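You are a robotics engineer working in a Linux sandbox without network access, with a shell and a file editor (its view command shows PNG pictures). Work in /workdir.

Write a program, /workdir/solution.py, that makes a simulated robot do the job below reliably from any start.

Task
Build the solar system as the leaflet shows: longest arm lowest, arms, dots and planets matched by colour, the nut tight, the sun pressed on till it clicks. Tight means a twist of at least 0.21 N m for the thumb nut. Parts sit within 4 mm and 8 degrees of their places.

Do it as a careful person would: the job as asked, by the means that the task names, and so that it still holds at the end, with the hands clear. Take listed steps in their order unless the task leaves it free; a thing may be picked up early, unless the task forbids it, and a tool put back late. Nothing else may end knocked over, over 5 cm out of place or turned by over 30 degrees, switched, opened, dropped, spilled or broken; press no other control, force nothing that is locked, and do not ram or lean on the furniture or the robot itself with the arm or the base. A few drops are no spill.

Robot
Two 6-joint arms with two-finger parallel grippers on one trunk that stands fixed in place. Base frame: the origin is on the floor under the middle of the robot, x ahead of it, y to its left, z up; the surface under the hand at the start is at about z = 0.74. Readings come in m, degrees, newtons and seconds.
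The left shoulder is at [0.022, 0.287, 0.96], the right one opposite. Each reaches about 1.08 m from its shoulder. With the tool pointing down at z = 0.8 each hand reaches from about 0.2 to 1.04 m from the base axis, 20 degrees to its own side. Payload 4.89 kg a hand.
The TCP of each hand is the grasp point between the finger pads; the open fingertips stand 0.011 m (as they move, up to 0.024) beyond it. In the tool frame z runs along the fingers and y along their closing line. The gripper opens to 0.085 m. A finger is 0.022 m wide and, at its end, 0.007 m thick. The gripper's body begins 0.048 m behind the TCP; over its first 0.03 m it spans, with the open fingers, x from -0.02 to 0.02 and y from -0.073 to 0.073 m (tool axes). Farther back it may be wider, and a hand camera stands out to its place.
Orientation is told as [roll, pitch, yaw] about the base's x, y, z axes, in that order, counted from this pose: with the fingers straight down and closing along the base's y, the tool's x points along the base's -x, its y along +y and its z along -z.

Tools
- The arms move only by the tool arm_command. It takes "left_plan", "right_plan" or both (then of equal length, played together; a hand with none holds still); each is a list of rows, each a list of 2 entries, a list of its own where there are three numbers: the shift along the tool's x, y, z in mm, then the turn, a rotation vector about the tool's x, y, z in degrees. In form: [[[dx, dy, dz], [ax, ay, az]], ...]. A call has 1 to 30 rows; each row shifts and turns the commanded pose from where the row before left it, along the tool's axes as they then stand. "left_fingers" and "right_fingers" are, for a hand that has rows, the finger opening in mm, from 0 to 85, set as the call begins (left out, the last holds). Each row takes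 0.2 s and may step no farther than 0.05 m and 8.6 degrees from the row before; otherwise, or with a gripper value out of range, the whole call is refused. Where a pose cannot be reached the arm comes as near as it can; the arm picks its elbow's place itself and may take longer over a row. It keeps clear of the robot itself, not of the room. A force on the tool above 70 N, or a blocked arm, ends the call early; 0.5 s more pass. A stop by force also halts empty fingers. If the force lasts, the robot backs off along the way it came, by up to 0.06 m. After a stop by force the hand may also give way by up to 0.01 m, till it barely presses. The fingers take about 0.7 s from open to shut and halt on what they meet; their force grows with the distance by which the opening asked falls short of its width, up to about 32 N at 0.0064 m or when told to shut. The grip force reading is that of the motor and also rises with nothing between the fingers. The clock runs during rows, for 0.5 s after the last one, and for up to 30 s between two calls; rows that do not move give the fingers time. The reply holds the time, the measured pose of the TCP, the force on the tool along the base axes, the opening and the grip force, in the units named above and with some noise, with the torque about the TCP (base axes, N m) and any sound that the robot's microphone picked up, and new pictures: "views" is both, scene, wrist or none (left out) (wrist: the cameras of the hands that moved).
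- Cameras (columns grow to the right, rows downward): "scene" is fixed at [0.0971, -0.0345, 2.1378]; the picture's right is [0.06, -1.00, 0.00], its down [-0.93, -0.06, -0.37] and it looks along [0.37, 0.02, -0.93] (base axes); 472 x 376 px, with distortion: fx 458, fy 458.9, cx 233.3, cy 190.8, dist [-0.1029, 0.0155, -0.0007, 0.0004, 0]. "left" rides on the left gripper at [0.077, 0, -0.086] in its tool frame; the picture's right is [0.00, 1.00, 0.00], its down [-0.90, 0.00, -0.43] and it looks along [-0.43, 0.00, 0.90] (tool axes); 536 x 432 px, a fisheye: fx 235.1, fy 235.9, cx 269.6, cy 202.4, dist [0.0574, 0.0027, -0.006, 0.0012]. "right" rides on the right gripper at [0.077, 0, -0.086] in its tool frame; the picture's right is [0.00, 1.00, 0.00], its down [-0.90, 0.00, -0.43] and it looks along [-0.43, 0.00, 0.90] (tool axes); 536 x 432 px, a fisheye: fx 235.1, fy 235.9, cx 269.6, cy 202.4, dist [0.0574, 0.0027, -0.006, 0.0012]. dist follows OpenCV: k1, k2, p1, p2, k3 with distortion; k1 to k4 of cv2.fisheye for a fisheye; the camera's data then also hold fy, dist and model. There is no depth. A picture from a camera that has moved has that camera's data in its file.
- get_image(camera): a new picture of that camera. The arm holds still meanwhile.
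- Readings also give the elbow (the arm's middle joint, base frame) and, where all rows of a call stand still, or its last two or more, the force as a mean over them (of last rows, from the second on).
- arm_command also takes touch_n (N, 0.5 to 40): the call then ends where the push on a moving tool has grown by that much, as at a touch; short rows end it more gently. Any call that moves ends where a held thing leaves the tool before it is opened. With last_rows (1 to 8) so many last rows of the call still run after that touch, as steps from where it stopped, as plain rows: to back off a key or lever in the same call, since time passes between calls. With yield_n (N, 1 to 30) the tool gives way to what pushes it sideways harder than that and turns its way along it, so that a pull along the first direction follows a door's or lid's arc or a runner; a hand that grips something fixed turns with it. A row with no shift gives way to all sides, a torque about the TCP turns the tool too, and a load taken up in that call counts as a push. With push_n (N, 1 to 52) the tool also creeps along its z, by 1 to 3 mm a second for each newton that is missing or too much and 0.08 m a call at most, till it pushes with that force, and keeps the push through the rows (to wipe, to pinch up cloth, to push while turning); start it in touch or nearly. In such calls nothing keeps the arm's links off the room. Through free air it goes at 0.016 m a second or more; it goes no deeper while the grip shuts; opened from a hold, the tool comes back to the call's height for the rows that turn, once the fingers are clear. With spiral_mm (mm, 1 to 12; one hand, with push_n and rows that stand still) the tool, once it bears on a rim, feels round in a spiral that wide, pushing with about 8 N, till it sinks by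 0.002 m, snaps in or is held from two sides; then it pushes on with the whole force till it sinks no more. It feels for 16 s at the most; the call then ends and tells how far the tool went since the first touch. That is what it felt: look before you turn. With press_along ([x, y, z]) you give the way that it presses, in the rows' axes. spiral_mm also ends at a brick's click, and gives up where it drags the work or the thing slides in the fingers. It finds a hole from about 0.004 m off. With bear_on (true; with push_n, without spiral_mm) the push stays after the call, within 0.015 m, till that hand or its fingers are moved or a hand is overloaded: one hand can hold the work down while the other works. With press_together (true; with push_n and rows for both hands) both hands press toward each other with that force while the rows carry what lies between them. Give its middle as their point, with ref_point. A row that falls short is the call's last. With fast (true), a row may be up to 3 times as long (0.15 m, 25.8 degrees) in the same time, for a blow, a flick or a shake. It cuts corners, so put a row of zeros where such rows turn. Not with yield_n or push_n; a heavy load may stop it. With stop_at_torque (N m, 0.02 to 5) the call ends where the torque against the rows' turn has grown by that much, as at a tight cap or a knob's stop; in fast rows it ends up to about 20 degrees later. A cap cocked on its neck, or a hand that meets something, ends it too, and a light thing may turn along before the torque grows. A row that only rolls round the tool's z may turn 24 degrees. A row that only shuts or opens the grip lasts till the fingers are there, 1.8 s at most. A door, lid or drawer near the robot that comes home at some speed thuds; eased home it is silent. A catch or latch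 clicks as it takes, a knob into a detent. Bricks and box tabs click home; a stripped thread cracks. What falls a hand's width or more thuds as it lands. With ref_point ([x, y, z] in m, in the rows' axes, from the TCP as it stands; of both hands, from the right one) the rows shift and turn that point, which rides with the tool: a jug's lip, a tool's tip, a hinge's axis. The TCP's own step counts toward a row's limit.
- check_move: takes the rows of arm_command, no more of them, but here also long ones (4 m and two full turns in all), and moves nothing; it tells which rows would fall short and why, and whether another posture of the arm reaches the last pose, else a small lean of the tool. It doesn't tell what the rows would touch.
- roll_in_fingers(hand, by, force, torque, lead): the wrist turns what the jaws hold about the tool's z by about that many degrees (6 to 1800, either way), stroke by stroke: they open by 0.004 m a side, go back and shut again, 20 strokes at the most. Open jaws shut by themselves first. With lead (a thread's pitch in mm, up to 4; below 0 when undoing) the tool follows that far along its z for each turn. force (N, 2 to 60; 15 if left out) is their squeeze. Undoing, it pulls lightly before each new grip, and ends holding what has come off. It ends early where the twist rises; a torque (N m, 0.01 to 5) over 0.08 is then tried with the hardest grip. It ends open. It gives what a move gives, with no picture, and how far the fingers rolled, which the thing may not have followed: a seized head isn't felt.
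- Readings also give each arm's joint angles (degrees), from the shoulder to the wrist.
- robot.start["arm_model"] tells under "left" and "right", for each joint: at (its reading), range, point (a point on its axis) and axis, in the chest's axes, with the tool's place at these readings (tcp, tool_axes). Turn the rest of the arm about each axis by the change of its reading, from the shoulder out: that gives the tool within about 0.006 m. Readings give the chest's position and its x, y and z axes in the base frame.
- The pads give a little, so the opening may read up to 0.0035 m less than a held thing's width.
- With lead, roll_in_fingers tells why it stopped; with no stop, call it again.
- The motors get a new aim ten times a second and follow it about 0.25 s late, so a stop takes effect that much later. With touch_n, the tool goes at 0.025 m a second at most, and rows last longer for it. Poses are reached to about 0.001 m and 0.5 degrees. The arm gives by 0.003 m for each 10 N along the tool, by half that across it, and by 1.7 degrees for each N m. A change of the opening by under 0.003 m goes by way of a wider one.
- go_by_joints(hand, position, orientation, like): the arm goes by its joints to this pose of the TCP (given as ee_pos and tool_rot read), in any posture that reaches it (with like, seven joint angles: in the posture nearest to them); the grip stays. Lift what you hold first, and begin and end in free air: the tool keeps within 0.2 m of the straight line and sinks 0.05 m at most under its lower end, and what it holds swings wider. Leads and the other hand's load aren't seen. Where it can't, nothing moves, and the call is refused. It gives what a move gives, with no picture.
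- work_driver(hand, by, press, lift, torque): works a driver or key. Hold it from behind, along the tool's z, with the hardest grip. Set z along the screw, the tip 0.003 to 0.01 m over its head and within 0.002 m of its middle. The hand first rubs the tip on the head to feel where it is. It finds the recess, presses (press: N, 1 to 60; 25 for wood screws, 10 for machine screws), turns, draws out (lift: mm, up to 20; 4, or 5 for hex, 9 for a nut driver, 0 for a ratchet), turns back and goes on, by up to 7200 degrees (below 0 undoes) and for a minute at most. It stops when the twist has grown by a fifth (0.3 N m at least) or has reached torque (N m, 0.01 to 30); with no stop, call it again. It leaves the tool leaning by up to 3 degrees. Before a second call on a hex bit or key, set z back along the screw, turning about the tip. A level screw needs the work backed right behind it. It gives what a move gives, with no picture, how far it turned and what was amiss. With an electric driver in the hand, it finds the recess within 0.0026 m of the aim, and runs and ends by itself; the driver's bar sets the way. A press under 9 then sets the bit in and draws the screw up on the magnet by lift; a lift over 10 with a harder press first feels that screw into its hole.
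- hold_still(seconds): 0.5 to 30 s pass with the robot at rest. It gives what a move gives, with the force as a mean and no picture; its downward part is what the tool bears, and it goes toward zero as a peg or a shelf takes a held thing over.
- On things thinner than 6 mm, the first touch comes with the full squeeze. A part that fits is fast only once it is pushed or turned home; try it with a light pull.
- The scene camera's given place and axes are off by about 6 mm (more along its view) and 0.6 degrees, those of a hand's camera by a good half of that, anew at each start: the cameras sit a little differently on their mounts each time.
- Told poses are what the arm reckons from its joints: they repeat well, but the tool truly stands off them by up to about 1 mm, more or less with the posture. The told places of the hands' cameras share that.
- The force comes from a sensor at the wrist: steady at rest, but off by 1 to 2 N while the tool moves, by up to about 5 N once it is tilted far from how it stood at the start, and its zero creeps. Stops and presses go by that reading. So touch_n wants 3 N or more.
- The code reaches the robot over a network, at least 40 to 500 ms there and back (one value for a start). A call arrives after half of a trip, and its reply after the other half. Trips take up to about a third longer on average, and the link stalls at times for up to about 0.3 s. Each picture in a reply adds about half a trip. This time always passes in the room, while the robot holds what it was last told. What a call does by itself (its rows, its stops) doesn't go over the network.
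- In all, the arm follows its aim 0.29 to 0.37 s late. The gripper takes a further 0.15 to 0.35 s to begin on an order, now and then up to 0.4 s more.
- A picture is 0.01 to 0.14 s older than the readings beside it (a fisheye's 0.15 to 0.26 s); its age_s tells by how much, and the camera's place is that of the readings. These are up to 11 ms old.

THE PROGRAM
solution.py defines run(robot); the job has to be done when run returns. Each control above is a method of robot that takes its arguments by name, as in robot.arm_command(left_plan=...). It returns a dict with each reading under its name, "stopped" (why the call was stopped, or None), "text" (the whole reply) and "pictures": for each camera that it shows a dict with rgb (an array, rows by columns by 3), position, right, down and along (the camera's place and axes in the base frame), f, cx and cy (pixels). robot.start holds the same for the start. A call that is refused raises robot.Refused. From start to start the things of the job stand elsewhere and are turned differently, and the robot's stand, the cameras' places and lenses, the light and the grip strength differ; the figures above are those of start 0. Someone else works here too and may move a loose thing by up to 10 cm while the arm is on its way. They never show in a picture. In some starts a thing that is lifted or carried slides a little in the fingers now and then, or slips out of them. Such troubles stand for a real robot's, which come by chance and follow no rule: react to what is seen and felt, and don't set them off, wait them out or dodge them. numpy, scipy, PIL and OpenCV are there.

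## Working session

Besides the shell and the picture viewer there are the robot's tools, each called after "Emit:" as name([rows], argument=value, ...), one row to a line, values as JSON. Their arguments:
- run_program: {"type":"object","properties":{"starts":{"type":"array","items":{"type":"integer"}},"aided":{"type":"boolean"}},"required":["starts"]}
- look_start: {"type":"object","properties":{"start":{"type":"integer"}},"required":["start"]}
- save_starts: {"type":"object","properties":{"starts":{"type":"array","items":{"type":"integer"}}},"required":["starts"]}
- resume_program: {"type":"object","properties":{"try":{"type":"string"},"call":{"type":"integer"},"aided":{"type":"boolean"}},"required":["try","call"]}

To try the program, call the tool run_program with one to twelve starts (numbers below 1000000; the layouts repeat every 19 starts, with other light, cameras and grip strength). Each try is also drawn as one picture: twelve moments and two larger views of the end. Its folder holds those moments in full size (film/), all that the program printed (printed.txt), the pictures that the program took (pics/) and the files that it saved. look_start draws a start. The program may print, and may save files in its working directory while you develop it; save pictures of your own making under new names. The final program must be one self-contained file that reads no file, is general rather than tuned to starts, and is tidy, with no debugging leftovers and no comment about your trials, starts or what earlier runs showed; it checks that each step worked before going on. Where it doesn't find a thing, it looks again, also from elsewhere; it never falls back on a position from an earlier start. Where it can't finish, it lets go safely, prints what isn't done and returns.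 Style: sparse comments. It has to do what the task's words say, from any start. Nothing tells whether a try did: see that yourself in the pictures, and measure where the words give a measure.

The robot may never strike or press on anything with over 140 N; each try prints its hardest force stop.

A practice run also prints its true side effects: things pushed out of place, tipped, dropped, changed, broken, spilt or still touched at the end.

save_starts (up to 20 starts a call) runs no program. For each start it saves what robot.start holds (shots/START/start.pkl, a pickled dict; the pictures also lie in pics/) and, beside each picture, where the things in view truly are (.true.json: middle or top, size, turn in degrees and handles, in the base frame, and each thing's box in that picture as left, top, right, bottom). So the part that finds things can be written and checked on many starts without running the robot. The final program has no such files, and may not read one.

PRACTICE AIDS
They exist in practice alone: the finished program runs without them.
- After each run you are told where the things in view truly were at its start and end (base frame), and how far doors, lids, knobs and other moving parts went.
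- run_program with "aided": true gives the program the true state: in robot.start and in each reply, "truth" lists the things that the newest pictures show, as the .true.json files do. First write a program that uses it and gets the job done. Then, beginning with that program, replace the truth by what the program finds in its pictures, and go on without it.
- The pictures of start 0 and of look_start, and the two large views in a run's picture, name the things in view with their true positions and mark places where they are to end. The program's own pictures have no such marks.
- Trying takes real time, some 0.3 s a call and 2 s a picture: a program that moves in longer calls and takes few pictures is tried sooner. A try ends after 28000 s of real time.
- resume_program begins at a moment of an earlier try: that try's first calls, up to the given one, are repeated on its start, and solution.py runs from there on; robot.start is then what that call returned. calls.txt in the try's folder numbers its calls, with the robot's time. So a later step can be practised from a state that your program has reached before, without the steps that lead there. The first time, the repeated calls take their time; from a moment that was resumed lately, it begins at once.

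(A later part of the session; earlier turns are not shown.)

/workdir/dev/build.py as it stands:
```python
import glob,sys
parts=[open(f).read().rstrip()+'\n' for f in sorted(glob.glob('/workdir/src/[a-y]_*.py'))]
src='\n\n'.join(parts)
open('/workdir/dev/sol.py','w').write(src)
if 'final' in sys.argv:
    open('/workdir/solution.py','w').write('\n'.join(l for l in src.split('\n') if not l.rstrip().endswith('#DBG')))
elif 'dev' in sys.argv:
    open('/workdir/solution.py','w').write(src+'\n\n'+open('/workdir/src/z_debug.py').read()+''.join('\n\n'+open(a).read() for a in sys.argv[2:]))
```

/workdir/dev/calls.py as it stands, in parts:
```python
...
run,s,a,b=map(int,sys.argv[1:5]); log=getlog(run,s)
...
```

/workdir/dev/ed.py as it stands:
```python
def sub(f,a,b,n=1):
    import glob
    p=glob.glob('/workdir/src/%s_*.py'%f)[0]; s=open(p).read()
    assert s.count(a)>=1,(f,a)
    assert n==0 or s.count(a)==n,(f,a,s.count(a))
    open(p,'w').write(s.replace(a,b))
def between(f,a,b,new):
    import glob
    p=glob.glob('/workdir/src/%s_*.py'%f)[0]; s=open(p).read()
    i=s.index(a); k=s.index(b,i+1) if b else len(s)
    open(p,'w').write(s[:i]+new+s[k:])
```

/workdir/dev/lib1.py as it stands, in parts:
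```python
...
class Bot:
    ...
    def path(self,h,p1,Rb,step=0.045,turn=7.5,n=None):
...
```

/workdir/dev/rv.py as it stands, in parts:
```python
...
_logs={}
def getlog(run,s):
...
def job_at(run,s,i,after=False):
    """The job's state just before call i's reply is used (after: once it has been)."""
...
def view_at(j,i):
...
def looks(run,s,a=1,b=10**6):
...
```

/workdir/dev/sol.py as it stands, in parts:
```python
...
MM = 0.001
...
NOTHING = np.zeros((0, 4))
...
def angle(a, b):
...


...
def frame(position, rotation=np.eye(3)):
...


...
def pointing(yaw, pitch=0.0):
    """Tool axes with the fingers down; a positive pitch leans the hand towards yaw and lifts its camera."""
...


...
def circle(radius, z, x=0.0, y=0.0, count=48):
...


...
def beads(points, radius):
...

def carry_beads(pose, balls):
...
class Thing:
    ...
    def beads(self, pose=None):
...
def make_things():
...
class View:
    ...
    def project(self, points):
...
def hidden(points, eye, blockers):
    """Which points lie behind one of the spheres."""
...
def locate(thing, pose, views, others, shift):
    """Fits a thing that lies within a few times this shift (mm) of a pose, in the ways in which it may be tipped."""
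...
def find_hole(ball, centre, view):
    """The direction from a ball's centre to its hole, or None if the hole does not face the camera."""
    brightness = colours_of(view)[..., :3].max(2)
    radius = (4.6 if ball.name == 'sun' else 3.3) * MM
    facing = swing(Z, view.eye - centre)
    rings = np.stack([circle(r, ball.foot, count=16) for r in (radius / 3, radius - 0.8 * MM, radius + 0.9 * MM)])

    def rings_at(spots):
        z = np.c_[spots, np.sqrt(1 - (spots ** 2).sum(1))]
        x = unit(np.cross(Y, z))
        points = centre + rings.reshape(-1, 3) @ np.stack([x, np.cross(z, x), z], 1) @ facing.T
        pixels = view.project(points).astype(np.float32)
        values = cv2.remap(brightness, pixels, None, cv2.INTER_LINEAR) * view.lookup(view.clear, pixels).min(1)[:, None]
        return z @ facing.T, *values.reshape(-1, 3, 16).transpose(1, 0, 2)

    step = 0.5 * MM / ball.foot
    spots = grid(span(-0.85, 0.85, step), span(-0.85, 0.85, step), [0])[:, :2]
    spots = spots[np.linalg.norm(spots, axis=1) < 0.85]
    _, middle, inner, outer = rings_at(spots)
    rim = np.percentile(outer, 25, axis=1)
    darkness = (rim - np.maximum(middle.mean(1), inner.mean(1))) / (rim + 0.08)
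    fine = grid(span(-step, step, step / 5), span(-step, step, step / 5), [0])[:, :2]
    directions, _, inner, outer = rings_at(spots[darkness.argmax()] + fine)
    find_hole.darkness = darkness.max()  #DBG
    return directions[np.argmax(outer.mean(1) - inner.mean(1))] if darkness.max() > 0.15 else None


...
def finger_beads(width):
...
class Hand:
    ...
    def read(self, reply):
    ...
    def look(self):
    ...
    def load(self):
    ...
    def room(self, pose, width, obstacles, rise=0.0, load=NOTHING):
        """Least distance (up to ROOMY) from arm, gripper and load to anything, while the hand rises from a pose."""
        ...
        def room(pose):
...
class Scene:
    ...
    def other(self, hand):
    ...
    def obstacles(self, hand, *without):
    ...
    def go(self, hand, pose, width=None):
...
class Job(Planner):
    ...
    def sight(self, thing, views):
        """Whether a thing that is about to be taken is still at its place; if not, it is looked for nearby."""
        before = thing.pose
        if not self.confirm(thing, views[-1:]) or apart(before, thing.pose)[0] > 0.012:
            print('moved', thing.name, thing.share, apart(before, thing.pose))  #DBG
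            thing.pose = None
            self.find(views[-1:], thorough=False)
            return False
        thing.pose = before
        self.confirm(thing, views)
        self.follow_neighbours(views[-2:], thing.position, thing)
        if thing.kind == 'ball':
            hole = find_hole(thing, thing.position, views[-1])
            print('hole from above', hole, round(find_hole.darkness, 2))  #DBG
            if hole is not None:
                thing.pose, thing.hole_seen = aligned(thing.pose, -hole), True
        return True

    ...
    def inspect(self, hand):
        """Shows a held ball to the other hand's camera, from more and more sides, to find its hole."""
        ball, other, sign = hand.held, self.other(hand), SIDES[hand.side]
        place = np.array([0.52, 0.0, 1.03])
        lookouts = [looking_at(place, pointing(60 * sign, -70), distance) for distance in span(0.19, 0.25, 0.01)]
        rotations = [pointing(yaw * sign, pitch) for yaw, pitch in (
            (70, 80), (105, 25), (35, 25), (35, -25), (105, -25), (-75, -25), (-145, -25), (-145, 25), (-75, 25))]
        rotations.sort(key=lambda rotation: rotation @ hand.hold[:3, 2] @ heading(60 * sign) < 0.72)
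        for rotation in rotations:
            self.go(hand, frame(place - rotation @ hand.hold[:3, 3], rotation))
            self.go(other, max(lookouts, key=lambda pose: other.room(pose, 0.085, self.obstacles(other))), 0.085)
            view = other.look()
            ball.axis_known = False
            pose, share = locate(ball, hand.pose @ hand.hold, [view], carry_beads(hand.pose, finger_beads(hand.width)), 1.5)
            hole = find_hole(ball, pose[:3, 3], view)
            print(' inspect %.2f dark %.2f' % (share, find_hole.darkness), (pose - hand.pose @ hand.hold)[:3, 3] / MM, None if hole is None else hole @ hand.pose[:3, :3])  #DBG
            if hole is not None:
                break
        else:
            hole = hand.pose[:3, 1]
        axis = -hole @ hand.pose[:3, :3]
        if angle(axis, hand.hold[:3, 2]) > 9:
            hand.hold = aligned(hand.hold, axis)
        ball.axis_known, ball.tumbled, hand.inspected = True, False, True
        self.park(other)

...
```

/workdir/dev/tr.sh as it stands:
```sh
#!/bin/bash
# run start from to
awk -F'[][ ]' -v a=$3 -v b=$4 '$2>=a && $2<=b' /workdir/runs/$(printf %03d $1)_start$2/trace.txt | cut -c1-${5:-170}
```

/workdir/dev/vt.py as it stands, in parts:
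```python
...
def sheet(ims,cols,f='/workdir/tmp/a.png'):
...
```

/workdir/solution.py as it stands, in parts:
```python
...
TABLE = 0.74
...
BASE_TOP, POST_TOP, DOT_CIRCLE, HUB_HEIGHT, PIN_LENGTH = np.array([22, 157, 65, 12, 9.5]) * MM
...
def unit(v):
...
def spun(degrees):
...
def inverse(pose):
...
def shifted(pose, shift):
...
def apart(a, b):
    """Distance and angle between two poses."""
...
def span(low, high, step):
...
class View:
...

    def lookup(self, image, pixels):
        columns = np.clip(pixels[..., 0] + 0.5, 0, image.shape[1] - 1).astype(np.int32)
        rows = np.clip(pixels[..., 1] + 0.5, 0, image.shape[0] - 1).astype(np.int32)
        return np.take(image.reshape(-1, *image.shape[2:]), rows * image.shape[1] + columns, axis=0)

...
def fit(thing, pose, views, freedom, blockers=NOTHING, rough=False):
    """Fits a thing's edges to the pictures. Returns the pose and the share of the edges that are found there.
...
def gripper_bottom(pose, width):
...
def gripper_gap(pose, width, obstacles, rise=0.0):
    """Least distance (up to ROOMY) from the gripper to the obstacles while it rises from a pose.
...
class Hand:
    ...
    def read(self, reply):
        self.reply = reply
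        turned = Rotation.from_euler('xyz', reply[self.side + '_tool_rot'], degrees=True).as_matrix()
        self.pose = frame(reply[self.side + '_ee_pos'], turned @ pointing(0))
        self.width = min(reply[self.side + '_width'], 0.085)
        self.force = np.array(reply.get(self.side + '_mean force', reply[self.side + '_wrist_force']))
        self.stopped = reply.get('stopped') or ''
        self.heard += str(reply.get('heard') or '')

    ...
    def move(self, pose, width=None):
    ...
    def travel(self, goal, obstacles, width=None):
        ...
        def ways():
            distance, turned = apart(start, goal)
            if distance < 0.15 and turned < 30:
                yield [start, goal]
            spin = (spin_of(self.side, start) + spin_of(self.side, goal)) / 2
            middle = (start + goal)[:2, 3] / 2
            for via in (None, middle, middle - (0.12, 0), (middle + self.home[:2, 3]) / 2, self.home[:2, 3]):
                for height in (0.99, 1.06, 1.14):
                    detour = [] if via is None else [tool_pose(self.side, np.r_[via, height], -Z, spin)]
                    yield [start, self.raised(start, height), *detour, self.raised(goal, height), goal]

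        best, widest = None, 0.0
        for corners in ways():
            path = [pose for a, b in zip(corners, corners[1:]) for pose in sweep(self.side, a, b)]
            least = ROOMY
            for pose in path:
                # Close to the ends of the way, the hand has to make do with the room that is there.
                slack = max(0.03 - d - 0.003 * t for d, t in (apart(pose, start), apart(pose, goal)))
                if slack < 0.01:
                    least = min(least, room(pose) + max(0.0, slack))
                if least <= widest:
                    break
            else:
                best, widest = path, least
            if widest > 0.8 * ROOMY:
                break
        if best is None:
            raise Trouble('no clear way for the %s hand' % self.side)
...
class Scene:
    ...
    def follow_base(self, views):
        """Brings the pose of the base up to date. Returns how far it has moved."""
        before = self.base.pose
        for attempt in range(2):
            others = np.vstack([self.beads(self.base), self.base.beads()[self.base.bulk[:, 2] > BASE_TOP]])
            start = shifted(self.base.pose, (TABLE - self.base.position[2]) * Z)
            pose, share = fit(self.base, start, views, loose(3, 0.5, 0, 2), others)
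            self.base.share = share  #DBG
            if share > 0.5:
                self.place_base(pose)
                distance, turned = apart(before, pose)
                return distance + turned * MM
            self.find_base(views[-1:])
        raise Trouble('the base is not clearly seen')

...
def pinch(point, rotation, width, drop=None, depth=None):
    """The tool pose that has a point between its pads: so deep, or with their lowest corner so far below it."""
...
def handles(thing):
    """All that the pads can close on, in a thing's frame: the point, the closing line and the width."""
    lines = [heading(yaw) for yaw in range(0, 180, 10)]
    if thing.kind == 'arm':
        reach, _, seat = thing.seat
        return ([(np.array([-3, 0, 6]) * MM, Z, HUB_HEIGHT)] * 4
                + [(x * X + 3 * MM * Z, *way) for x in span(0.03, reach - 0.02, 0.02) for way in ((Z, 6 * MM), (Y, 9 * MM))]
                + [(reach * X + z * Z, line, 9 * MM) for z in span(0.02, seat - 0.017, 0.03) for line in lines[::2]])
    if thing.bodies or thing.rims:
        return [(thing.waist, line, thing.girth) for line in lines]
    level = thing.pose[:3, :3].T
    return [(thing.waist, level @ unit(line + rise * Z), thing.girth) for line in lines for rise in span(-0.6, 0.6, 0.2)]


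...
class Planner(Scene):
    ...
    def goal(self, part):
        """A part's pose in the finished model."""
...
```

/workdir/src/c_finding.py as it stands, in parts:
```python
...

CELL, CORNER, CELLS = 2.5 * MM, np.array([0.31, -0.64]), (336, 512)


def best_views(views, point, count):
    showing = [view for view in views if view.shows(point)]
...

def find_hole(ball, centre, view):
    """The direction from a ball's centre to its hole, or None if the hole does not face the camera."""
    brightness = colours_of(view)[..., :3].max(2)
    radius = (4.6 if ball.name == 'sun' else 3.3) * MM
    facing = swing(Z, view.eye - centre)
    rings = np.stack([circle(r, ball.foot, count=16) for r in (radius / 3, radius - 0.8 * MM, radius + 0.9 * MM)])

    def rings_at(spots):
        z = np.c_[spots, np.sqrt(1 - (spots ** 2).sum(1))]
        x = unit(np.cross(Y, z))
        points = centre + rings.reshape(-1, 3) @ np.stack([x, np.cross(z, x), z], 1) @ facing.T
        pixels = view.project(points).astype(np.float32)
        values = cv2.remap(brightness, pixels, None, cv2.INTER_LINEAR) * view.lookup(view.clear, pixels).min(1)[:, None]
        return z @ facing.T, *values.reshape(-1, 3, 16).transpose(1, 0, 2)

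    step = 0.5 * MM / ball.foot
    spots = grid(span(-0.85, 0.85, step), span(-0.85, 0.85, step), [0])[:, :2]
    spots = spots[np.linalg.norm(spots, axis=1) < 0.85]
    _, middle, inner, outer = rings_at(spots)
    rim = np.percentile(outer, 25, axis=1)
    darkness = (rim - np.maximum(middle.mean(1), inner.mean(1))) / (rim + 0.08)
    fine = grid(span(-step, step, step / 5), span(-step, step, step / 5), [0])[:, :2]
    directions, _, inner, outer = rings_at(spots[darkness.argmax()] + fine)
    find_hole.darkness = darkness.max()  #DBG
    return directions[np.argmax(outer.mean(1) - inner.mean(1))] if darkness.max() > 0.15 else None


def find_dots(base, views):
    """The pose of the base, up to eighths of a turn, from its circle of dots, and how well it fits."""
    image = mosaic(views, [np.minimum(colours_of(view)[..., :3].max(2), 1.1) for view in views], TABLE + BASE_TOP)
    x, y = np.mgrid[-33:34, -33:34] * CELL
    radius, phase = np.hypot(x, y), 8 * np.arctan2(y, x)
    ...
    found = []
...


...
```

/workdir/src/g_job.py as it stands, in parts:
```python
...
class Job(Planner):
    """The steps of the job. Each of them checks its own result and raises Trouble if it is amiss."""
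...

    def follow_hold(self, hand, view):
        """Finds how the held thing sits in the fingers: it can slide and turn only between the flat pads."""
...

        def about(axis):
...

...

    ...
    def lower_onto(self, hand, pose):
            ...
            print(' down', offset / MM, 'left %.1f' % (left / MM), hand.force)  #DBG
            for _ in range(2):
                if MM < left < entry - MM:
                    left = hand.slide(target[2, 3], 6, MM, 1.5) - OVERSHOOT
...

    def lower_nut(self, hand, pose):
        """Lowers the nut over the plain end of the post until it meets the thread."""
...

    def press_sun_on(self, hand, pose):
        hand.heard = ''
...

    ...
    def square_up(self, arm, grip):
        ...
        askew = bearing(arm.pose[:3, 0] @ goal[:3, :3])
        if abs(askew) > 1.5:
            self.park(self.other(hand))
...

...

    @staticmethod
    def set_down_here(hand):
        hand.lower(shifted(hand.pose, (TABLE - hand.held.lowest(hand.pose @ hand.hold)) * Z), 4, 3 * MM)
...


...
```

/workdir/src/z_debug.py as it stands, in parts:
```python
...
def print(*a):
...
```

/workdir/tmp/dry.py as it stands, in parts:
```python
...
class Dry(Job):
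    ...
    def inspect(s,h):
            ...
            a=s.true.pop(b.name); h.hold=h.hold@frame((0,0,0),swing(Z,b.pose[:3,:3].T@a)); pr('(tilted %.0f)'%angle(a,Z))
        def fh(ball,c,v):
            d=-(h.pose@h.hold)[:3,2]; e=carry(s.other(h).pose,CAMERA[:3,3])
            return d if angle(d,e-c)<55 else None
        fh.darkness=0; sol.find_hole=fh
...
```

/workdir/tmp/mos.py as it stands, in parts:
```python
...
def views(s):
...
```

View /workdir/tmp/a.png

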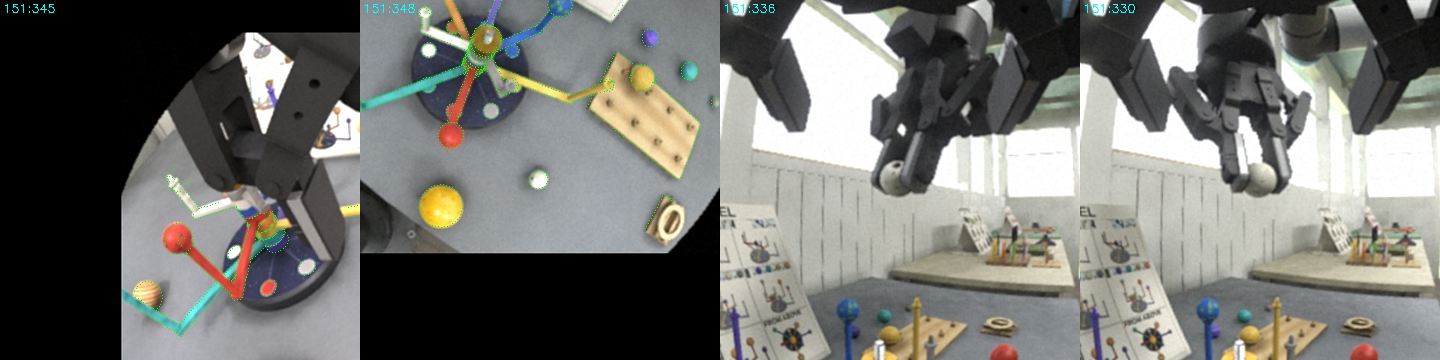

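```bash
cd /workdir && cat > tmp/t5.py <<'E'
import sys,re; sys.path.insert(0,'dev')
from rv import *
import rv
D=[]
for d in sorted(glob.glob('runs/01[3-9]_start*')):
    run,s=map(int,re.findall(r'\d+',d))
    if not os.path.exists(d+'/log.pkl'): continue
    rv._logs.clear()
    for l in open(d+'/trace.txt'):
        m=re.match(r'\[(\d+) \d+\]  inspect',l)
        if not m: continue
        i=int(m[1]); j=job_at(run,s,i); view=view_at(j,i); hand=j.other(view.hand); ball=hand.held; log=getlog(run,s)
        ball.axis_known=False
        pose, share = locate(ball, hand.pose @ hand.hold, [view], carry_beads(hand.pose, finger_beads(hand.width)), 1.5)
        # true axis in the tool frame from the true tilts during this hold
        a=i
        while log[a-1][3]['hands'][hand.side][2]==ball.name: a-=1
        A=[];b=[]
        while a<len(log) and log[a][3]['hands'][hand.side][2]==ball.name:
            for t in log[a][2].get('truth') or []:
                if ball.name in t['name']:
                    R=Rotation.from_euler('xyz',log[a][2][hand.side+'_tool_rot'],degrees=True).as_matrix()@pointing(0); A.append(R[2]); b.append(t['tilt'])
            a+=1
        D.append(dict(key=(run,s,i),name=ball.name,view=view,centre=pose[:3,3],tool=hand.pose,width=hand.width,A=np.array(A),b=np.array(b)))
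        view.hand=view.held=None
pickle.dump(D,open('tmp/insp.pkl','wb')); print(len(D))
E
timeout 550 python3 tmp/t5.py; cat > tmp/t6.py <<'E'
import sys,re; sys.path.insert(0,'dev')
from rv import *
D=pickle.load(open('tmp/insp.pkl','rb')); T=make_things(); ims=[]; R=[]
for d in D:
    v=d['view']; b=T[d['name']]; h=find_hole(b,d['centre'],v); k=find_hole.darkness; err=None
    if h is not None and len(d['b']): err=np.abs(np.degrees(np.arccos(np.clip(d['A']@(-h@d['tool'][:3,:3]),-1,1)))-d['b']).max()
    R.append((k,d,h,err))
R.sort(key=lambda r:r[0])
print('dark:err',' '.join('%.2f:%.0f'%(k,e) for k,d,h,e in R if e is not None))
for k,d,h,e in [r for r in R if 0.075<r[0]<0.23][-60:]:
    v=d['view']; b=T[d['name']]; c=v.project(d['centre']); r=b.radius/0.19*235*1.35; sc=60/r
    im=cv2.warpAffine(v.rgb[...,::-1],np.array([[sc,0,60-c[0]*sc],[0,sc,60-c[1]*sc]]),(120,120),flags=cv2.INTER_CUBIC)
    if h is not None: cv2.circle(im,tuple(((v.project(d['centre']+h*b.foot)-c)*sc+60).astype(int)),1,(0,255,0),-1)
    im=im[::-1,::-1].copy(); cv2.putText(im,'%.2f %s'%(k,'' if e is None else '%.0f'%e),(2,11),0,.4,(255,0,255),1); ims.append(im)
sheet(ims,12)
E
python3 tmp/t6.py
```

```text
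128
dark:err 0.15:63 0.15:52 0.16:3 0.16:3 0.17:112 0.18:4 0.21:6 0.24:4 0.25:3 0.25:4 0.26:4 0.26:4 0.26:3 0.26:3 0.27:2 0.27:4 0.29:1 0.29:1 0.30:3 0.30:1 0.30:2 0.30:4 0.31:5 0.32:2 0.33:5 0.33:3 0.34:5 0.34:2 0.34:2 0.35:7 0.36:13 0.36:2 0.37:13 0.37:2 0.38:2 0.38:2 0.39:5 0.39:2 0.39:1 0.39:1 0.40:2 0.41:3 0.41:2 0.42:2 0.43:2 0.43:2 0.44:2 0.44:1 0.46:4 0.48:1 0.48:3 0.48:2 0.49:1 0.49:2 0.50:1 0.50:2 0.51:12 0.54:1 0.55:2
```

View /workdir/tmp/a.png

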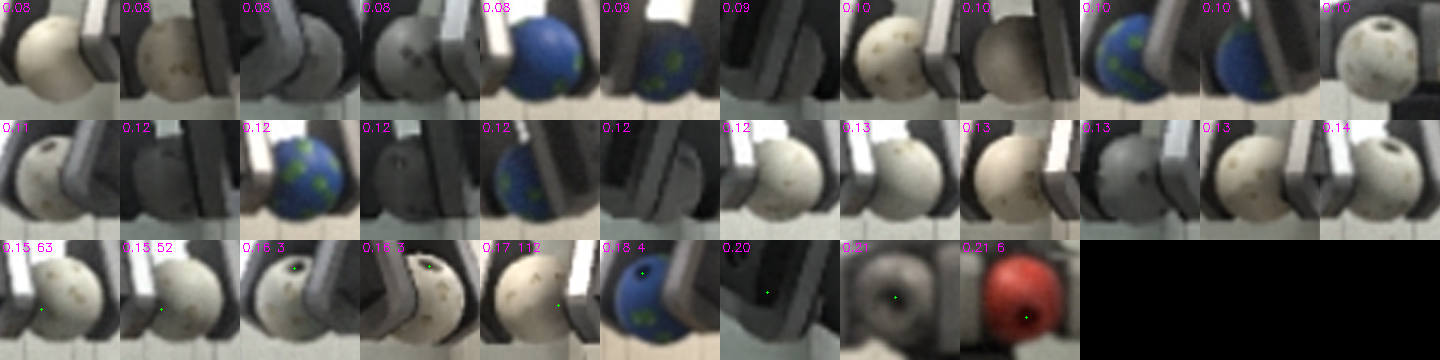

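```bash
cd /workdir && cat > tmp/e.py <<'E'
import sys; sys.path.insert(0,'dev')
from ed import *
sub('c','''def find_hole(ball, centre, view):
    """The direction from a ball's centre to its hole, or None if the hole does not face the camera."""''','''def find_hole(ball, centre, view, blockers=NOTHING):
    """The direction from a ball's centre to the spot that looks most like its hole, and how dark that spot is."""''')
sub('c','''    _, middle, inner, outer = rings_at(spots)
''','''    directions, middle, inner, outer = rings_at(spots)
''')
sub('c','''/ (rim + 0.08)
''','''/ (rim + 0.08)
    darkness[hidden(centre + ball.foot * directions, view.eye, blockers + (0, 0, 0, 2 * MM))] = -1
''')
between('c','    find_hole.darkness','\n\ndef find_dots','    return directions[np.argmax(outer.mean(1) - inner.mean(1))], darkness.max()\n')
sub('c','''(336, 512)
''','''(336, 512)
# How much darker than its rim a spot is that may be a ball's hole, and one that surely is.
FAINT_HOLE, CLEAR_HOLE = 0.09, 0.16
''')
between('g','''            hole = find_hole(thing''','''                thing.pose, thing.hole_seen''','''            hole, darkness = find_hole(thing, thing.position, views[-1], self.beads(thing))
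            print('hole from above', hole, round(darkness, 2))  #DBG
            if darkness > CLEAR_HOLE:
''')
between('g','''        for rotation in rotations:''','''        if angle(axis, hand.hold''','''        axis, darkest = Y, FAINT_HOLE
        for rotation in rotations:
            self.go(hand, frame(place - rotation @ hand.hold[:3, 3], rotation))
            self.go(other, max(lookouts, key=lambda pose: other.room(pose, 0.085, self.obstacles(other))), 0.085)
            view, fingers = other.look(), carry_beads(hand.pose, finger_beads(hand.width))
            ball.axis_known = False
            centre = locate(ball, hand.pose @ hand.hold, [view], fingers, 1.5)[0][:3, 3]
            hole, darkness = find_hole(ball, centre, view, fingers)
            print(' inspect dark %.2f' % darkness, (centre - (hand.pose @ hand.hold)[:3, 3]) / MM, hole @ hand.pose[:3, :3])  #DBG
            if darkness > darkest:
                axis, darkest = -hole @ hand.pose[:3, :3], darkness
            if darkest > CLEAR_HOLE:
                break
''')
sub('g','''from more and more sides, to find its hole."""''','''from more and more sides, to find its hole.

        A hole that shows from no side is under a pad.
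        """''')
E
grep -q FAINT_HOLE src/c_finding.py || python3 tmp/e.py; python3 dev/build.py
sed -i "s/h=find_hole(b,d\['centre'\],v); k=find_hole.darkness; err=None/h,k=find_hole(b,d['centre'],v,carry_beads(d['tool'],finger_beads(d['width']))); h=h if k>0.05 else None; err=None/; s/0.075<r\[0\]/0.045<r[0]/" tmp/t6.py; sed -i 's/return d if angle(d,e-c)<55 else None/return d,float(angle(d,e-c)<55)/' tmp/dry.py; python3 tmp/t6.py
```

```text
dark:err 0.05:87 0.06:47 0.07:84 0.08:111 0.09:124 0.10:28 0.10:77 0.10:83 0.10:99 0.10:6 0.11:3 0.12:51 0.13:64 0.13:4 0.13:91 0.13:19 0.15:55 0.16:3 0.16:3 0.17:112 0.18:4 0.21:6 0.24:4 0.25:3 0.25:4 0.26:4 0.26:4 0.26:3 0.26:3 0.27:2 0.27:4 0.29:1 0.29:1 0.30:3 0.30:1 0.30:2 0.30:4 0.31:5 0.32:2 0.33:5 0.33:3 0.34:5 0.34:2 0.34:2 0.35:7 0.36:13 0.36:2 0.37:13 0.37:2 0.38:2 0.38:2 0.39:5 0.39:2 0.39:1 0.39:1 0.40:2 0.41:3 0.41:2 0.42:2 0.43:2 0.43:2 0.44:2 0.44:1 0.46:4 0.48:1 0.48:3 0.48:2 0.49:1 0.49:2 0.50:1 0.50:2 0.51:12 0.54:1 0.55:2
```

View /workdir/tmp/a.png

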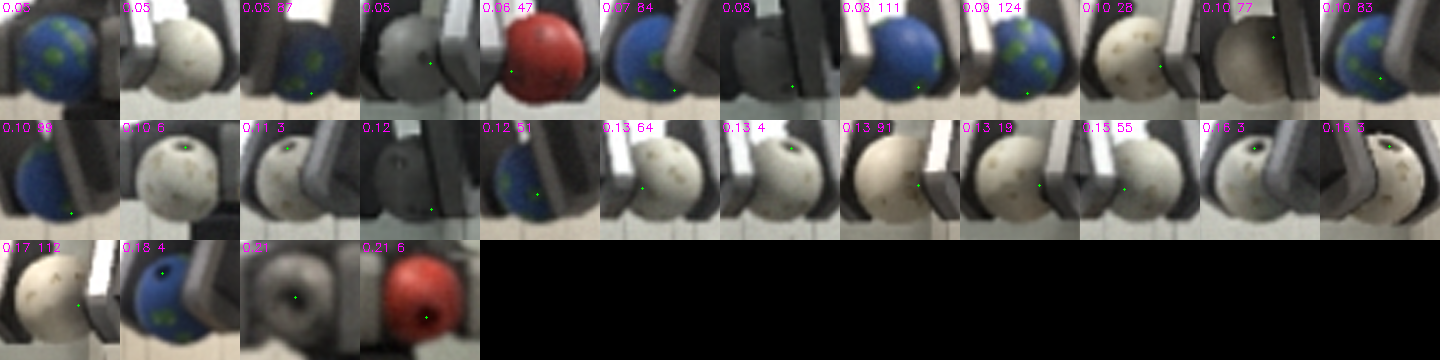

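```bash
cd /workdir && cat > tmp/t7.py <<'E'
import sys,re,inspect; sys.path.insert(0,'dev')
from rv import *
import sol
D=pickle.load(open('tmp/insp.pkl','rb')); T=make_things()
src=inspect.getsource(sol.find_hole)
for pct,expr in itertools.product((25,12,4),('np.maximum(middle.mean(1), inner.mean(1))','(middle + inner).mean(1) / 2','(2*middle + inner).mean(1) / 3')):
    exec(src.replace('outer, 25','outer, %d'%pct).replace('np.maximum(middle.mean(1), inner.mean(1))',expr))
    t=[];f=[];u=[]
    for d in D:
        h,k=find_hole(T[d['name']],d['centre'],d['view'],carry_beads(d['tool'],finger_beads(d['width'])))
        if len(d['b']): (t if np.abs(np.degrees(np.arccos(np.clip(d['A']@(-h@d['tool'][:3,:3]),-1,1)))-d['b']).max()<15 else f).append(k)
        else: u.append(k)
    print(pct,expr[:12],len(t),'true',np.sort(t)[:9],'false',np.sort(f)[-4:],'unk',np.sort(u)[-9:])
E
python3 tmp/t7.py
```

```text
25 np.maximum(m 59 true [0.1  0.11 0.13 0.16 0.16 0.18 0.21 0.24 0.25] false [0.13 0.13 0.15 0.17] unk [0.04 0.05 0.08 0.12 0.21 0.24 0.27 0.27 0.51]
25 (middle + in 59 true [0.18 0.19 0.21 0.25 0.28 0.29 0.3  0.31 0.34] false [0.16 0.16 0.16 0.19] unk [0.08 0.08 0.09 0.12 0.33 0.37 0.37 0.4  0.6 ]
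25 (2*middle +  60 true [0.17 0.2  0.23 0.23 0.28 0.31 0.32 0.33 0.34] false [0.16 0.16 0.17 0.21] unk [0.09 0.09 0.1  0.12 0.37 0.41 0.42 0.44 0.63]
12 np.maximum(m 59 true [-0.05  0.02  0.02  0.07  0.11  0.15  0.15  0.16  0.17] false [0.05 0.05 0.06 0.08] unk [-0.02 -0.01 -0.    0.02  0.17  0.2   0.25  0.25  0.5 ]
12 (middle + in 60 true [-0.03  0.03  0.11  0.12  0.17  0.25  0.26  0.28  0.28] false [0.08 0.08 0.08 0.11] unk [-0.01  0.    0.03  0.04  0.3   0.34  0.36  0.38  0.59]
12 (2*middle +  60 true [0.02 0.06 0.14 0.16 0.21 0.29 0.3  0.31 0.31] false [0.09 0.09 0.09 0.12] unk [-0.    0.01  0.03  0.06  0.34  0.39  0.4   0.42  0.62]
4 np.maximum(m 56 true [0.02 0.04 0.1  0.13 0.14 0.15 0.17 0.18 0.19] false [0.01 0.02 0.03 0.04] unk [-0.06 -0.06 -0.03 -0.03  0.15  0.18  0.23  0.24  0.49]
4 (middle + in 59 true [-0.02  0.04  0.09  0.15  0.19  0.24  0.26  0.26  0.26] false [0.04 0.04 0.05 0.07] unk [-0.05 -0.04 -0.02  0.01  0.28  0.33  0.34  0.36  0.58]
4 (2*middle +  60 true [-0.02  0.01  0.07  0.12  0.18  0.25  0.28  0.29  0.3 ] false [0.05 0.05 0.05 0.08] unk [-0.05 -0.03 -0.03  0.02  0.32  0.38  0.38  0.41  0.61]
```

```bash
cd /workdir && cat > tmp/e.py <<'E'
import sys; sys.path.insert(0,'dev')
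from ed import *
sub('c','outer, 25','outer, 12')
sub('c','np.maximum(middle.mean(1), inner.mean(1))','(middle + inner).mean(1) / 2')
sub('c','0.09, 0.16','0.12, 0.21')
E
grep -q "outer, 12" src/c_finding.py || python3 tmp/e.py; python3 dev/build.py; cat > tmp/t8.py <<'E'
import sys,re; sys.path.insert(0,'dev')
from rv import *
import rv
R=[]
for d in sorted(glob.glob('runs/01[3-9]_start*')):
    run,s=map(int,re.findall(r'\d+',d))
    if not os.path.exists(d+'/log.pkl'): continue
    rv._logs.clear(); L=open(d+'/trace.txt').read().split('\n')
    for a,l in zip(L,L[1:]):
        m=re.match(r'\[(\d+) \d+\] pick (\w+)',l)
        if not m or 'hole from' not in a: continue
        i=int(m[1]); j=job_at(run,s,i,True); b=j.things[m[2]]
        for k in looks(run,s,1,i)[-2:]:
            h,dk=find_hole(b,b.position,view_at(j,k),j.beads(b))
            tr=[t['tilt'] for t in getlog(run,s)[k][2].get('truth') or [] if m[2] in t['name']]
            R.append((round(float(dk),2),m[2],round(angle(h,-Z)),tr[0] if tr else '?'))
R.sort(key=lambda r:r[0]); print(len(R),' '.join('%s:%s:%s/%s'%r for r in R if r[0]>0.1))
E
timeout 550 python3 tmp/t8.py; bash dev/tr.sh 15 145 236 246; python3 dev/calls.py 15 145 238 244 | cut -c1-150; bash dev/tr.sh 15 145 268 280
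```

```text
454 0.11:venus:155/149 0.11:earth:165/64 0.13:earth:120/118 0.13:venus:151/149 0.14:venus:149/149 0.15:venus:163/164 0.19:earth:116/118 0.21:jupiter:149/149 0.23:venus:119/119 0.25:venus:149/149 0.26:venus:149/149 0.26:saturn:150/149 0.27:venus:132/134 0.27:mercury:140/? 0.27:venus:152/149 0.28:neptune:133/132 0.29:neptune:149/149 0.31:jupiter:131/133 0.33:neptune:148/149 0.33:jupiter:132/133 0.34:earth:169/164 0.35:mercury:157/? 0.35:jupiter:148/149 0.36:venus:165/164 0.38:saturn:148/149 0.4:mercury:138/? 0.46:venus:165/164 0.49:venus:166/164 0.51:saturn:147/149 0.51:mercury:151/? 0.56:earth:164/164 0.62:jupiter:148/149 0.68:saturn:148/149
[236 663]  seated grey arm 0.77 [ 0.35 -0.16  0.33] [-0.02  0.   -1.12]
[240 675] pick nut right mount cost 1.4 tilt 23 share 0.93 
[243 684] TROUBLE the fingers shut to 0 mm on nut
238 669 r 1 {'views': 'wrist'} [0.4836, -0.0976, 0.9187] [-0.1, 0.1, 0.3] w 0.0853 0.1  
239 674 r 19 {'right_fingers': 42.0} [0.5212, -0.0738, 0.8294] [0.1, 0.8, -0.7] w 0.0424 0.1  
240 675 r 1 {'views': 'wrist'} [0.5213, -0.0737, 0.8295] [0.0, 0.8, -0.2] w 0.0424 0.0  
241 678 r 3 {'right_fingers': 42.0} [0.5202, -0.0739, 0.8221] [0.0, 0.6, 0.0] w 0.0424 0.0  
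242 682 r 16 {'touch_n': 5} [0.5204, -0.0743, 0.7764] [0.0, 0.7, 0.1] w 0.0424 0.1  
243 684 r 2 {'right_fingers': 0.0} [0.5203, -0.0742, 0.7764] [0.1, 0.6, 0.3] w 0.0 31.1  
244 686 r 2 {'right_fingers': 5.0} [0.5203, -0.0742, 0.7764] [-0.4, -0.1, -0.1] w 0.006 0.1  
[272 745] on model? nut 0.09 [ 7.66 -4.21  3.04]
[276 767] pick nut right mount cost 1.2 tilt -0 share 0.85 
```

```bash
cd /workdir; sed -n 1,150p src/a_parts.py; python3 dev/build.py final; awk 'length>120{print FILENAME": "FNR": "length": "$0}' solution.py | cut -c1-190; python3 -m pyflakes solution.py 2>&1 | head; python3 - <<'E'
import ast,re,collections
s=open('/workdir/solution.py').read(); c=collections.Counter(re.findall(r'\w+',s)); t=ast.parse(s)
for n in ast.walk(t):
    if isinstance(n,(ast.FunctionDef,ast.ClassDef)) and c[n.name]<2: print('unused def',n.name)
    if isinstance(n,ast.Name) and isinstance(n.ctx,ast.Store) and c[n.id]<2: print('unused name',n.id)
    if isinstance(n,ast.FunctionDef):
        st={x.id for x in ast.walk(n) if isinstance(x,ast.Name) and isinstance(x.ctx,ast.Store)}|{a.arg for a in n.args.args}; ld={x.id for x in ast.walk(n) if isinstance(x,ast.Name) and isinstance(x.ctx,ast.Load)}
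        if st-ld-{'_'}: print(n.name,st-ld-{'_'})
st={x.attr for x in ast.walk(t) if isinstance(x,ast.Attribute) and isinstance(x.ctx,ast.Store)}; ld={x.attr for x in ast.walk(t) if isinstance(x,ast.Attribute) and isinstance(x.ctx,ast.Load)}; print(st-ld)
E
```

```text
"""Builds the solar system model: arms, thumb nut, planets, Saturn's ring and the sun.

The parts are found by fitting their outlines to the pictures of the hand cameras. Grips and paths are
chosen against a model of the grippers and of everything seen. Poses are 4 x 4 matrices, in metres.
"""
import collections
import contextlib
import functools
import itertools
import math

import cv2
import numpy as np
from scipy.optimize import least_squares
from scipy.spatial.transform import Rotation

MM = 0.001
TABLE = 0.74
X, Y, Z = np.eye(3)
NOTHING = np.zeros((0, 4))

BASE_TOP, POST_TOP, DOT_CIRCLE, HUB_HEIGHT, PIN_LENGTH = np.array([22, 157, 65, 12, 9.5]) * MM

# Colour: distance from hub to pin, heights of the pin's collar and of its tip (mm). Longest first.
ARMS = {'purple': (172, 122.5, 132), 'teal': (154, 110.5, 120), 'yellow': (136, 98.5, 108), 'orange': (118, 86.5, 96),
        'red': (100, 74.5, 84), 'blue': (84, 62, 71), 'white': (68, 50, 59), 'grey': (52, 38, 47)}
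# Colour: the angle of its dot on the base (degrees).
DOTS = {colour: 135 * index % 360 for index, colour in enumerate(ARMS)}
# Name: colour, diameter, height when it stands on the flat round its hole (mm). In the leaflet's order.
BALLS = {'mars': ('red', 21.8, 19.9), 'earth': ('blue', 25.8, 24.2), 'venus': ('white', 25.0, 23.4),
         'mercury': ('grey', 18.8, 16.9), 'neptune': ('purple', 31.0, 29.9), 'uranus': ('teal', 32.0, 30.7),
         'saturn': ('yellow', 38.7, 36.1), 'jupiter': ('orange', 44.0, 41.8), 'sun': ('yellow', 54.0, 51.0)}
# Colour: hue, its tolerance (degrees), least saturation.
HUES = {'purple': (255, 16, 0.3), 'teal': (176, 18, 0.3), 'yellow': (47, 10, 0.42), 'orange': (26, 10, 0.45),
        'red': (3, 12, 0.4), 'blue': (216, 14, 0.42), 'wood': (37, 12, 0.18), 'cream': (43, 18, 0.1),
        'jupiter': (30, 16, 0.16), 'earth': (172, 58, 0.35)}
ROUND = ('ball', 'nut', 'ring')


class Trouble(Exception):
    """A step did not work and may be tried again."""


# ---------------------------------------------------------------- geometry

def unit(v):
    return v / (np.linalg.norm(v, axis=-1, keepdims=True) + 1e-12)


def heading(degrees):
    return np.array([math.cos(math.radians(degrees)), math.sin(math.radians(degrees)), 0.0])


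def bearing(v):
    return math.degrees(math.atan2(v[1], v[0]))


def angle(a, b):
    return math.degrees(math.acos(max(-1.0, min(1.0, unit(a) @ unit(b)))))


def cross(a, b):
    return np.array([a[1] * b[2] - a[2] * b[1], a[2] * b[0] - a[0] * b[2], a[0] * b[1] - a[1] * b[0]])


def turn(axis, degrees):
    return cv2.Rodrigues(unit(axis) * math.radians(degrees))[0]


def swing(a, b):
    """The shortest rotation that takes direction a to b."""
    axis = cross(a, b)
    return turn(axis if axis @ axis > 1e-12 else cross(a, X + 2 * Y), angle(a, b))


def rotvec(rotation):
    return Rotation.from_matrix(rotation).as_rotvec(degrees=True)


def frame(position, rotation=np.eye(3)):
    pose = np.eye(4)
    pose[:3, :3], pose[:3, 3] = rotation, position
    return pose


def spun(degrees):
    return frame((0, 0, 0), turn(Z, degrees))


def inverse(pose):
    return frame(-pose[:3, :3].T @ pose[:3, 3], pose[:3, :3].T)


def carry(pose, points):
    return points @ pose[:3, :3].T + pose[:3, 3]


def shifted(pose, shift):
    return frame(pose[:3, 3] + shift, pose[:3, :3])


def aligned(pose, axis):
    return frame(pose[:3, 3], swing(pose[:3, 2], axis) @ pose[:3, :3])


def nudged(pose, change):
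    """The pose shifted by change[:3] (mm) and turned about its origin by change[3:] (degrees)."""
    return frame(pose[:3, 3] + change[:3] * MM, turn(change[3:], np.linalg.norm(change[3:])) @ pose[:3, :3])


def apart(a, b):
    """Distance and angle between two poses."""
    cosine = (np.sum(a[:3, :3] * b[:3, :3]) - 1) / 2
    return np.linalg.norm(a[:3, 3] - b[:3, 3]), math.degrees(math.acos(max(-1.0, min(1.0, cosine))))


def pointing(yaw, pitch=0.0):
    """Tool axes with the fingers down; a positive pitch leans the hand towards yaw and lifts its camera."""
    return turn(Z, yaw) @ turn(Y, pitch + 180)


def ramp(value, low, high):
    return np.clip((value - low) / (high - low), 0, 1)


# ---------------------------------------------------------------- shapes (given in mm)

def circle(radius, z, x=0.0, y=0.0, count=48):
    a = np.arange(count) * 2 * np.pi / count
    return np.c_[x + radius * np.cos(a), y + radius * np.sin(a), np.full(count, z)]


def drum(radius, bottom, top, x=0.0):
    return np.vstack([circle(radius, bottom, x), circle(radius, top, x)])


def grid(xs, ys, zs):
    return np.array(list(itertools.product(xs, ys, zs)), float)


def span(low, high, step):
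    return np.linspace(low, high, math.ceil(abs(high - low) / step) + 1)


def beads(points, radius):
    return np.c_[points, np.full(len(points), radius)]


def carry_beads(pose, balls):
    return np.c_[carry(pose, balls[:, :3]), balls[:, 3]]
solution.py: 253: 122:               (-14, half - 1, tip - 60, 14, half + 22, tip - 38), (-14, half + 20, tip - 62, 14, 50 + half / 2, tip - 42),
solution.py: 354: 122:     hue, saturation, value = np.moveaxis(cv2.cvtColor(rgb.reshape(1, -1, 3), cv2.COLOR_RGB2HSV).reshape(rgb.shape), -1, 0)
solution.py: 999: 127:         if max(apart(self.pose, goal)[0] / MM, apart(self.pose, goal)[1]) < 1 and abs((width or self.width) - self.width) < MM:
solution.py: 1147: 121:         """Where a thing may lie. The leaflet's print looks like the parts, and from one side a dot looks like a ball."""
solution.py: 1304: 122:     failed = sum(mishap.cost for mishap in hand.mishaps if np.less(apart(pose, mishap.pose), (mishap.distance, 22)).all())
solution.py: 1324: 124:                 yield (offset / 80) ** 2, pinch(hub, rotation @ pointing(yaw + offset, pitch), arm.girth, 4 * MM), arm.girth
solution.py: 1369: 124:                 + [(x * X + 3 * MM * Z, *way) for x in span(0.03, reach - 0.02, 0.02) for way in ((Z, 6 * MM), (Y, 9 * MM))]
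solution.py: 1374: 121:     return [(thing.waist, level @ unit(line + rise * Z), thing.girth) for line in lines for rise in span(-0.6, 0.6, 0.2)]
solution.py: 1387: 128:         if z[2] < -0.15 and gripper_bottom(pose, opening) > TABLE + 0.5 * MM and gripper_gap(pose, opening, obstacles) > 3 * MM:
solution.py: 1679: 128:         spin, droop = about(0.5 * start[:3, 2] * (thing.kind == 'arm')), about(5 * closing * (thing.name in ('saturn', 'ring')))
solution.py: 1681: 122:         slid, slid_share = fit(thing, start, [view], np.array([4 * across, centring, 5 * spin, droop, depth]), rough=True)
python3.13: No module named pyflakes
unused def run
lookup {'self'}
follow_base {'attempt'}
follow_hold {'self'}
lower_nut {'self'}
press_sun_on {'self'}
{'force'}
```

```bash
cd /workdir && cat > tmp/e.py <<'E'
import sys; sys.path.insert(0,'dev')
from ed import *
sub('a','''tip - 38), (-14, half + 20, tip - 62, 14, 50 + half / 2, tip - 42),
              (-19,''','''tip - 38),
              (-14, half + 20, tip - 62, 14, 50 + half / 2, tip - 42), (-19,''')
sub('b','''    hue, saturation, value = np.moveaxis(cv2.cvtColor(rgb.reshape(1, -1, 3), cv2.COLOR_RGB2HSV).reshape(rgb.shape), -1, 0)
''','''    hsv = cv2.cvtColor(rgb.reshape(1, -1, 3), cv2.COLOR_RGB2HSV).reshape(rgb.shape)
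    hue, saturation, value = np.moveaxis(hsv, -1, 0)
''')
sub('b','''    def lookup(self, image, pixels):''','''    @staticmethod
    def lookup(image, pixels):''')
between('d','''        if max(apart(self.pose, goal)[0] / MM''','''            if distance < 0.15 and''','''        start, load, opening = self.pose, self.load(), max(self.width, width or 0)
        distance, turned = apart(start, goal)
        if distance < MM and turned < 1 and abs((width or self.width) - self.width) < MM:
            return

        def ways():
''')
sub('d','least = min(least, room(pose) + max(0.0, slack))','least = min(least, self.room(pose, opening, obstacles, load=load) + max(0.0, slack))')
sub('d',"reply[self.side + '_wrist_force']))\n","reply[self.side + '_wrist_force']))  #DBG\n")
sub('e','''"""Where a thing may lie. The leaflet's print looks like the parts, and from one side a dot looks like a ball."""''','''"""Where a thing may lie. The leaflet's print looks like the parts, and in one picture a dot like a ball."""''')
sub('e','''        for attempt in range(2):
            others =''','''        for _ in range(2):
            others =''')
sub('f','''    failed = sum(mishap.cost for mishap in hand.mishaps if np.less(apart(pose, mishap.pose), (mishap.distance, 22)).all())
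''','''    failed = sum(mishap.cost for mishap in hand.mishaps
                 if np.less(apart(pose, mishap.pose), (mishap.distance, 22)).all())
''')
sub('f','''                yield (offset / 80) ** 2, pinch(hub, rotation @ pointing(yaw + offset, pitch), arm.girth, 4 * MM), arm.girth
''','''                axes = rotation @ pointing(yaw + offset, pitch)
                yield (offset / 80) ** 2, pinch(hub, axes, arm.girth, 4 * MM), arm.girth
''')
between('f','''        return ([(np.array([-3, 0, 6])''','''    if thing.bodies or thing.rims:
        return [(thing.waist''','''        hub = [(np.array([-3, 0, 6]) * MM, Z, HUB_HEIGHT)] * 4
        bar = [(x * X + 3 * MM * Z, line, width * MM) for x in span(0.03, reach - 0.02, 0.02)
               for line, width in ((Z, 6), (Y, 9))]
        riser = [(reach * X + z * Z, line, 9 * MM) for z in span(0.02, seat - 0.017, 0.03) for line in lines[::2]]
        return hub + bar + riser
''')
sub('f','''    level = thing.pose[:3, :3].T
    return [(thing.waist, level @ unit(line + rise * Z), thing.girth) for line in lines for rise in span(-0.6, 0.6, 0.2)]''','''    return [(thing.waist, unit(line + rise * Z) @ thing.pose[:3, :3], thing.girth)
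            for line in lines for rise in span(-0.6, 0.6, 0.2)]''')
sub('f','''        if z[2] < -0.15 and gripper_bottom(pose, opening) > TABLE + 0.5 * MM and gripper_gap(pose, opening, obstacles) > 3 * MM:''','''        if (z[2] < -0.15 and gripper_bottom(pose, opening) > TABLE + 0.5 * MM
                and gripper_gap(pose, opening, obstacles) > 3 * MM):''')
sub('g','''        spin, droop = about(0.5 * start[:3, 2] * (thing.kind == 'arm')), about(5 * closing * (thing.name in ('saturn', 'ring')))
        pose, share = fit(thing, start, [view], np.array([across, centring, spin]), rough=True)
        slid, slid_share = fit(thing, start, [view], np.array([4 * across, centring, 5 * spin, droop, depth]), rough=True)
''','''        spin = about(0.5 * start[:3, 2] * (thing.kind == 'arm'))
        droop = about(5 * closing * (thing.name in ('saturn', 'ring')))
        firm, sliding = np.array([across, centring, spin]), np.array([4 * across, centring, 5 * spin, droop, depth])
        pose, share = fit(thing, start, [view], firm, rough=True)
        slid, slid_share = fit(thing, start, [view], sliding, rough=True)
''')
for f in ('follow_hold(self, hand, view)','lower_nut(self, hand, pose)','press_sun_on(self, hand, pose)'):
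    sub('g','    def '+f,'    @staticmethod\n    def '+f.replace('self, ',''))
sub('g','if abs(askew) > 1.5:','if abs(math.radians(askew)) * arm.seat[0] > 3 * MM:')
E
grep -q "firm, sliding" src/g_job.py || python3 tmp/e.py; python3 dev/build.py final; awk 'length>120' solution.py; cat > tmp/x_twist.py <<'E'
_slide_arm = Job.slide_arm_down


def _slide_arm2(self, hand, pose):
    ok = _slide_arm(self, hand, pose)
    if ok and hand.held.name in ('purple arm', 'orange arm'):
        g = self.goal(hand.held)
        hand.move(shifted(g @ spun(2.4 if hand.held.name[0] == 'p' else -2.4) @ inverse(g) @ hand.pose, MM * Z))
    return ok


Job.slide_arm_down = _slide_arm2
E
python3 dev/build.py dev tmp/x_twist.py; export OMP_NUM_THREADS=1; (timeout 400 python3 tmp/stress.py arm 20 70 > tmp/o1 2>&1 &) ; timeout 400 python3 tmp/dry.py 3 1 2 5 6 7 8 9 10 11 2>&1 | grep -o -E "^[0-9]+ sim [0-9]+|TROUBLE[^;]*|FAILED[^;]*|.*Error.*"; sleep 20; cut -c1-200 tmp/o1
```

```text
TypeError: Dry.inspect.<locals>.fh() takes 3 positional arguments but 4 were given
24 yellow arm FAIL 3 cpu 13 ['no way to take hold of yellow', 'no way to take hold of yellow']
```

```bash
cd /workdir && sed -i 's/def fh(ball,c,v):/def fh(ball,c,v,*a):/' tmp/dry.py; export OMP_NUM_THREADS=1; timeout 500 python3 tmp/dry.py 3 1 2 5 6 7 8 9 10 11 2>&1 | grep -o -E "^[0-9]+ sim [0-9]+|TROUBLE[^;]*|FAILED[^;]*|.*Error.*" | tr '\n' ';'; cut -c1-200 tmp/o1; pgrep -f stress.py
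```

```text
1 sim 968;TROUBLE mercury does not find its seat;TROUBLE neptune does not find its seat;TROUBLE saturn does not find its seat;2 sim 986;TROUBLE mars does not find its seat;TROUBLE venus does not find its seat;TROUBLE uranus does not find its seat;5 sim 938;TROUBLE mars does not find its seat;TROUBLE neptune does not find its seat;TROUBLE saturn does not find its seat;6 sim 976;TROUBLE mercury does not find its seat;TROUBLE neptune does not find its seat;7 sim 939;TROUBLE uranus does not find its seat;TROUBLE saturn does not find its seat;8 sim 896;TROUBLE venus does not find its seat;TROUBLE uranus does not find its seat;9 sim 970;TROUBLE venus does not find its seat;TROUBLE saturn does not find its seat;10 sim 1026;TROUBLE venus does not find its seat;TROUBLE uranus does not find its seat;TROUBLE jupiter does not find its seat;11 sim 965;TROUBLE mars does not find its seat;TROUBLE earth does not find its seat;TROUBLE jupiter does not find its seat;24 yellow arm FAIL 3 cpu 13 ['no way to take hold of yellow', 'no way to take hold of yellow']
30 teal arm FAIL 3 cpu 8 ['no way to take hold of teal', 'no way to take hold of teal']
66 grey arm OK 5 cpu 4 ["in put_aside [['.'], ['.', 'self'], ['self', '.']] [ 0.48 -0.07  0.83] [ 0.38 -0.37  0.87]"]
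```

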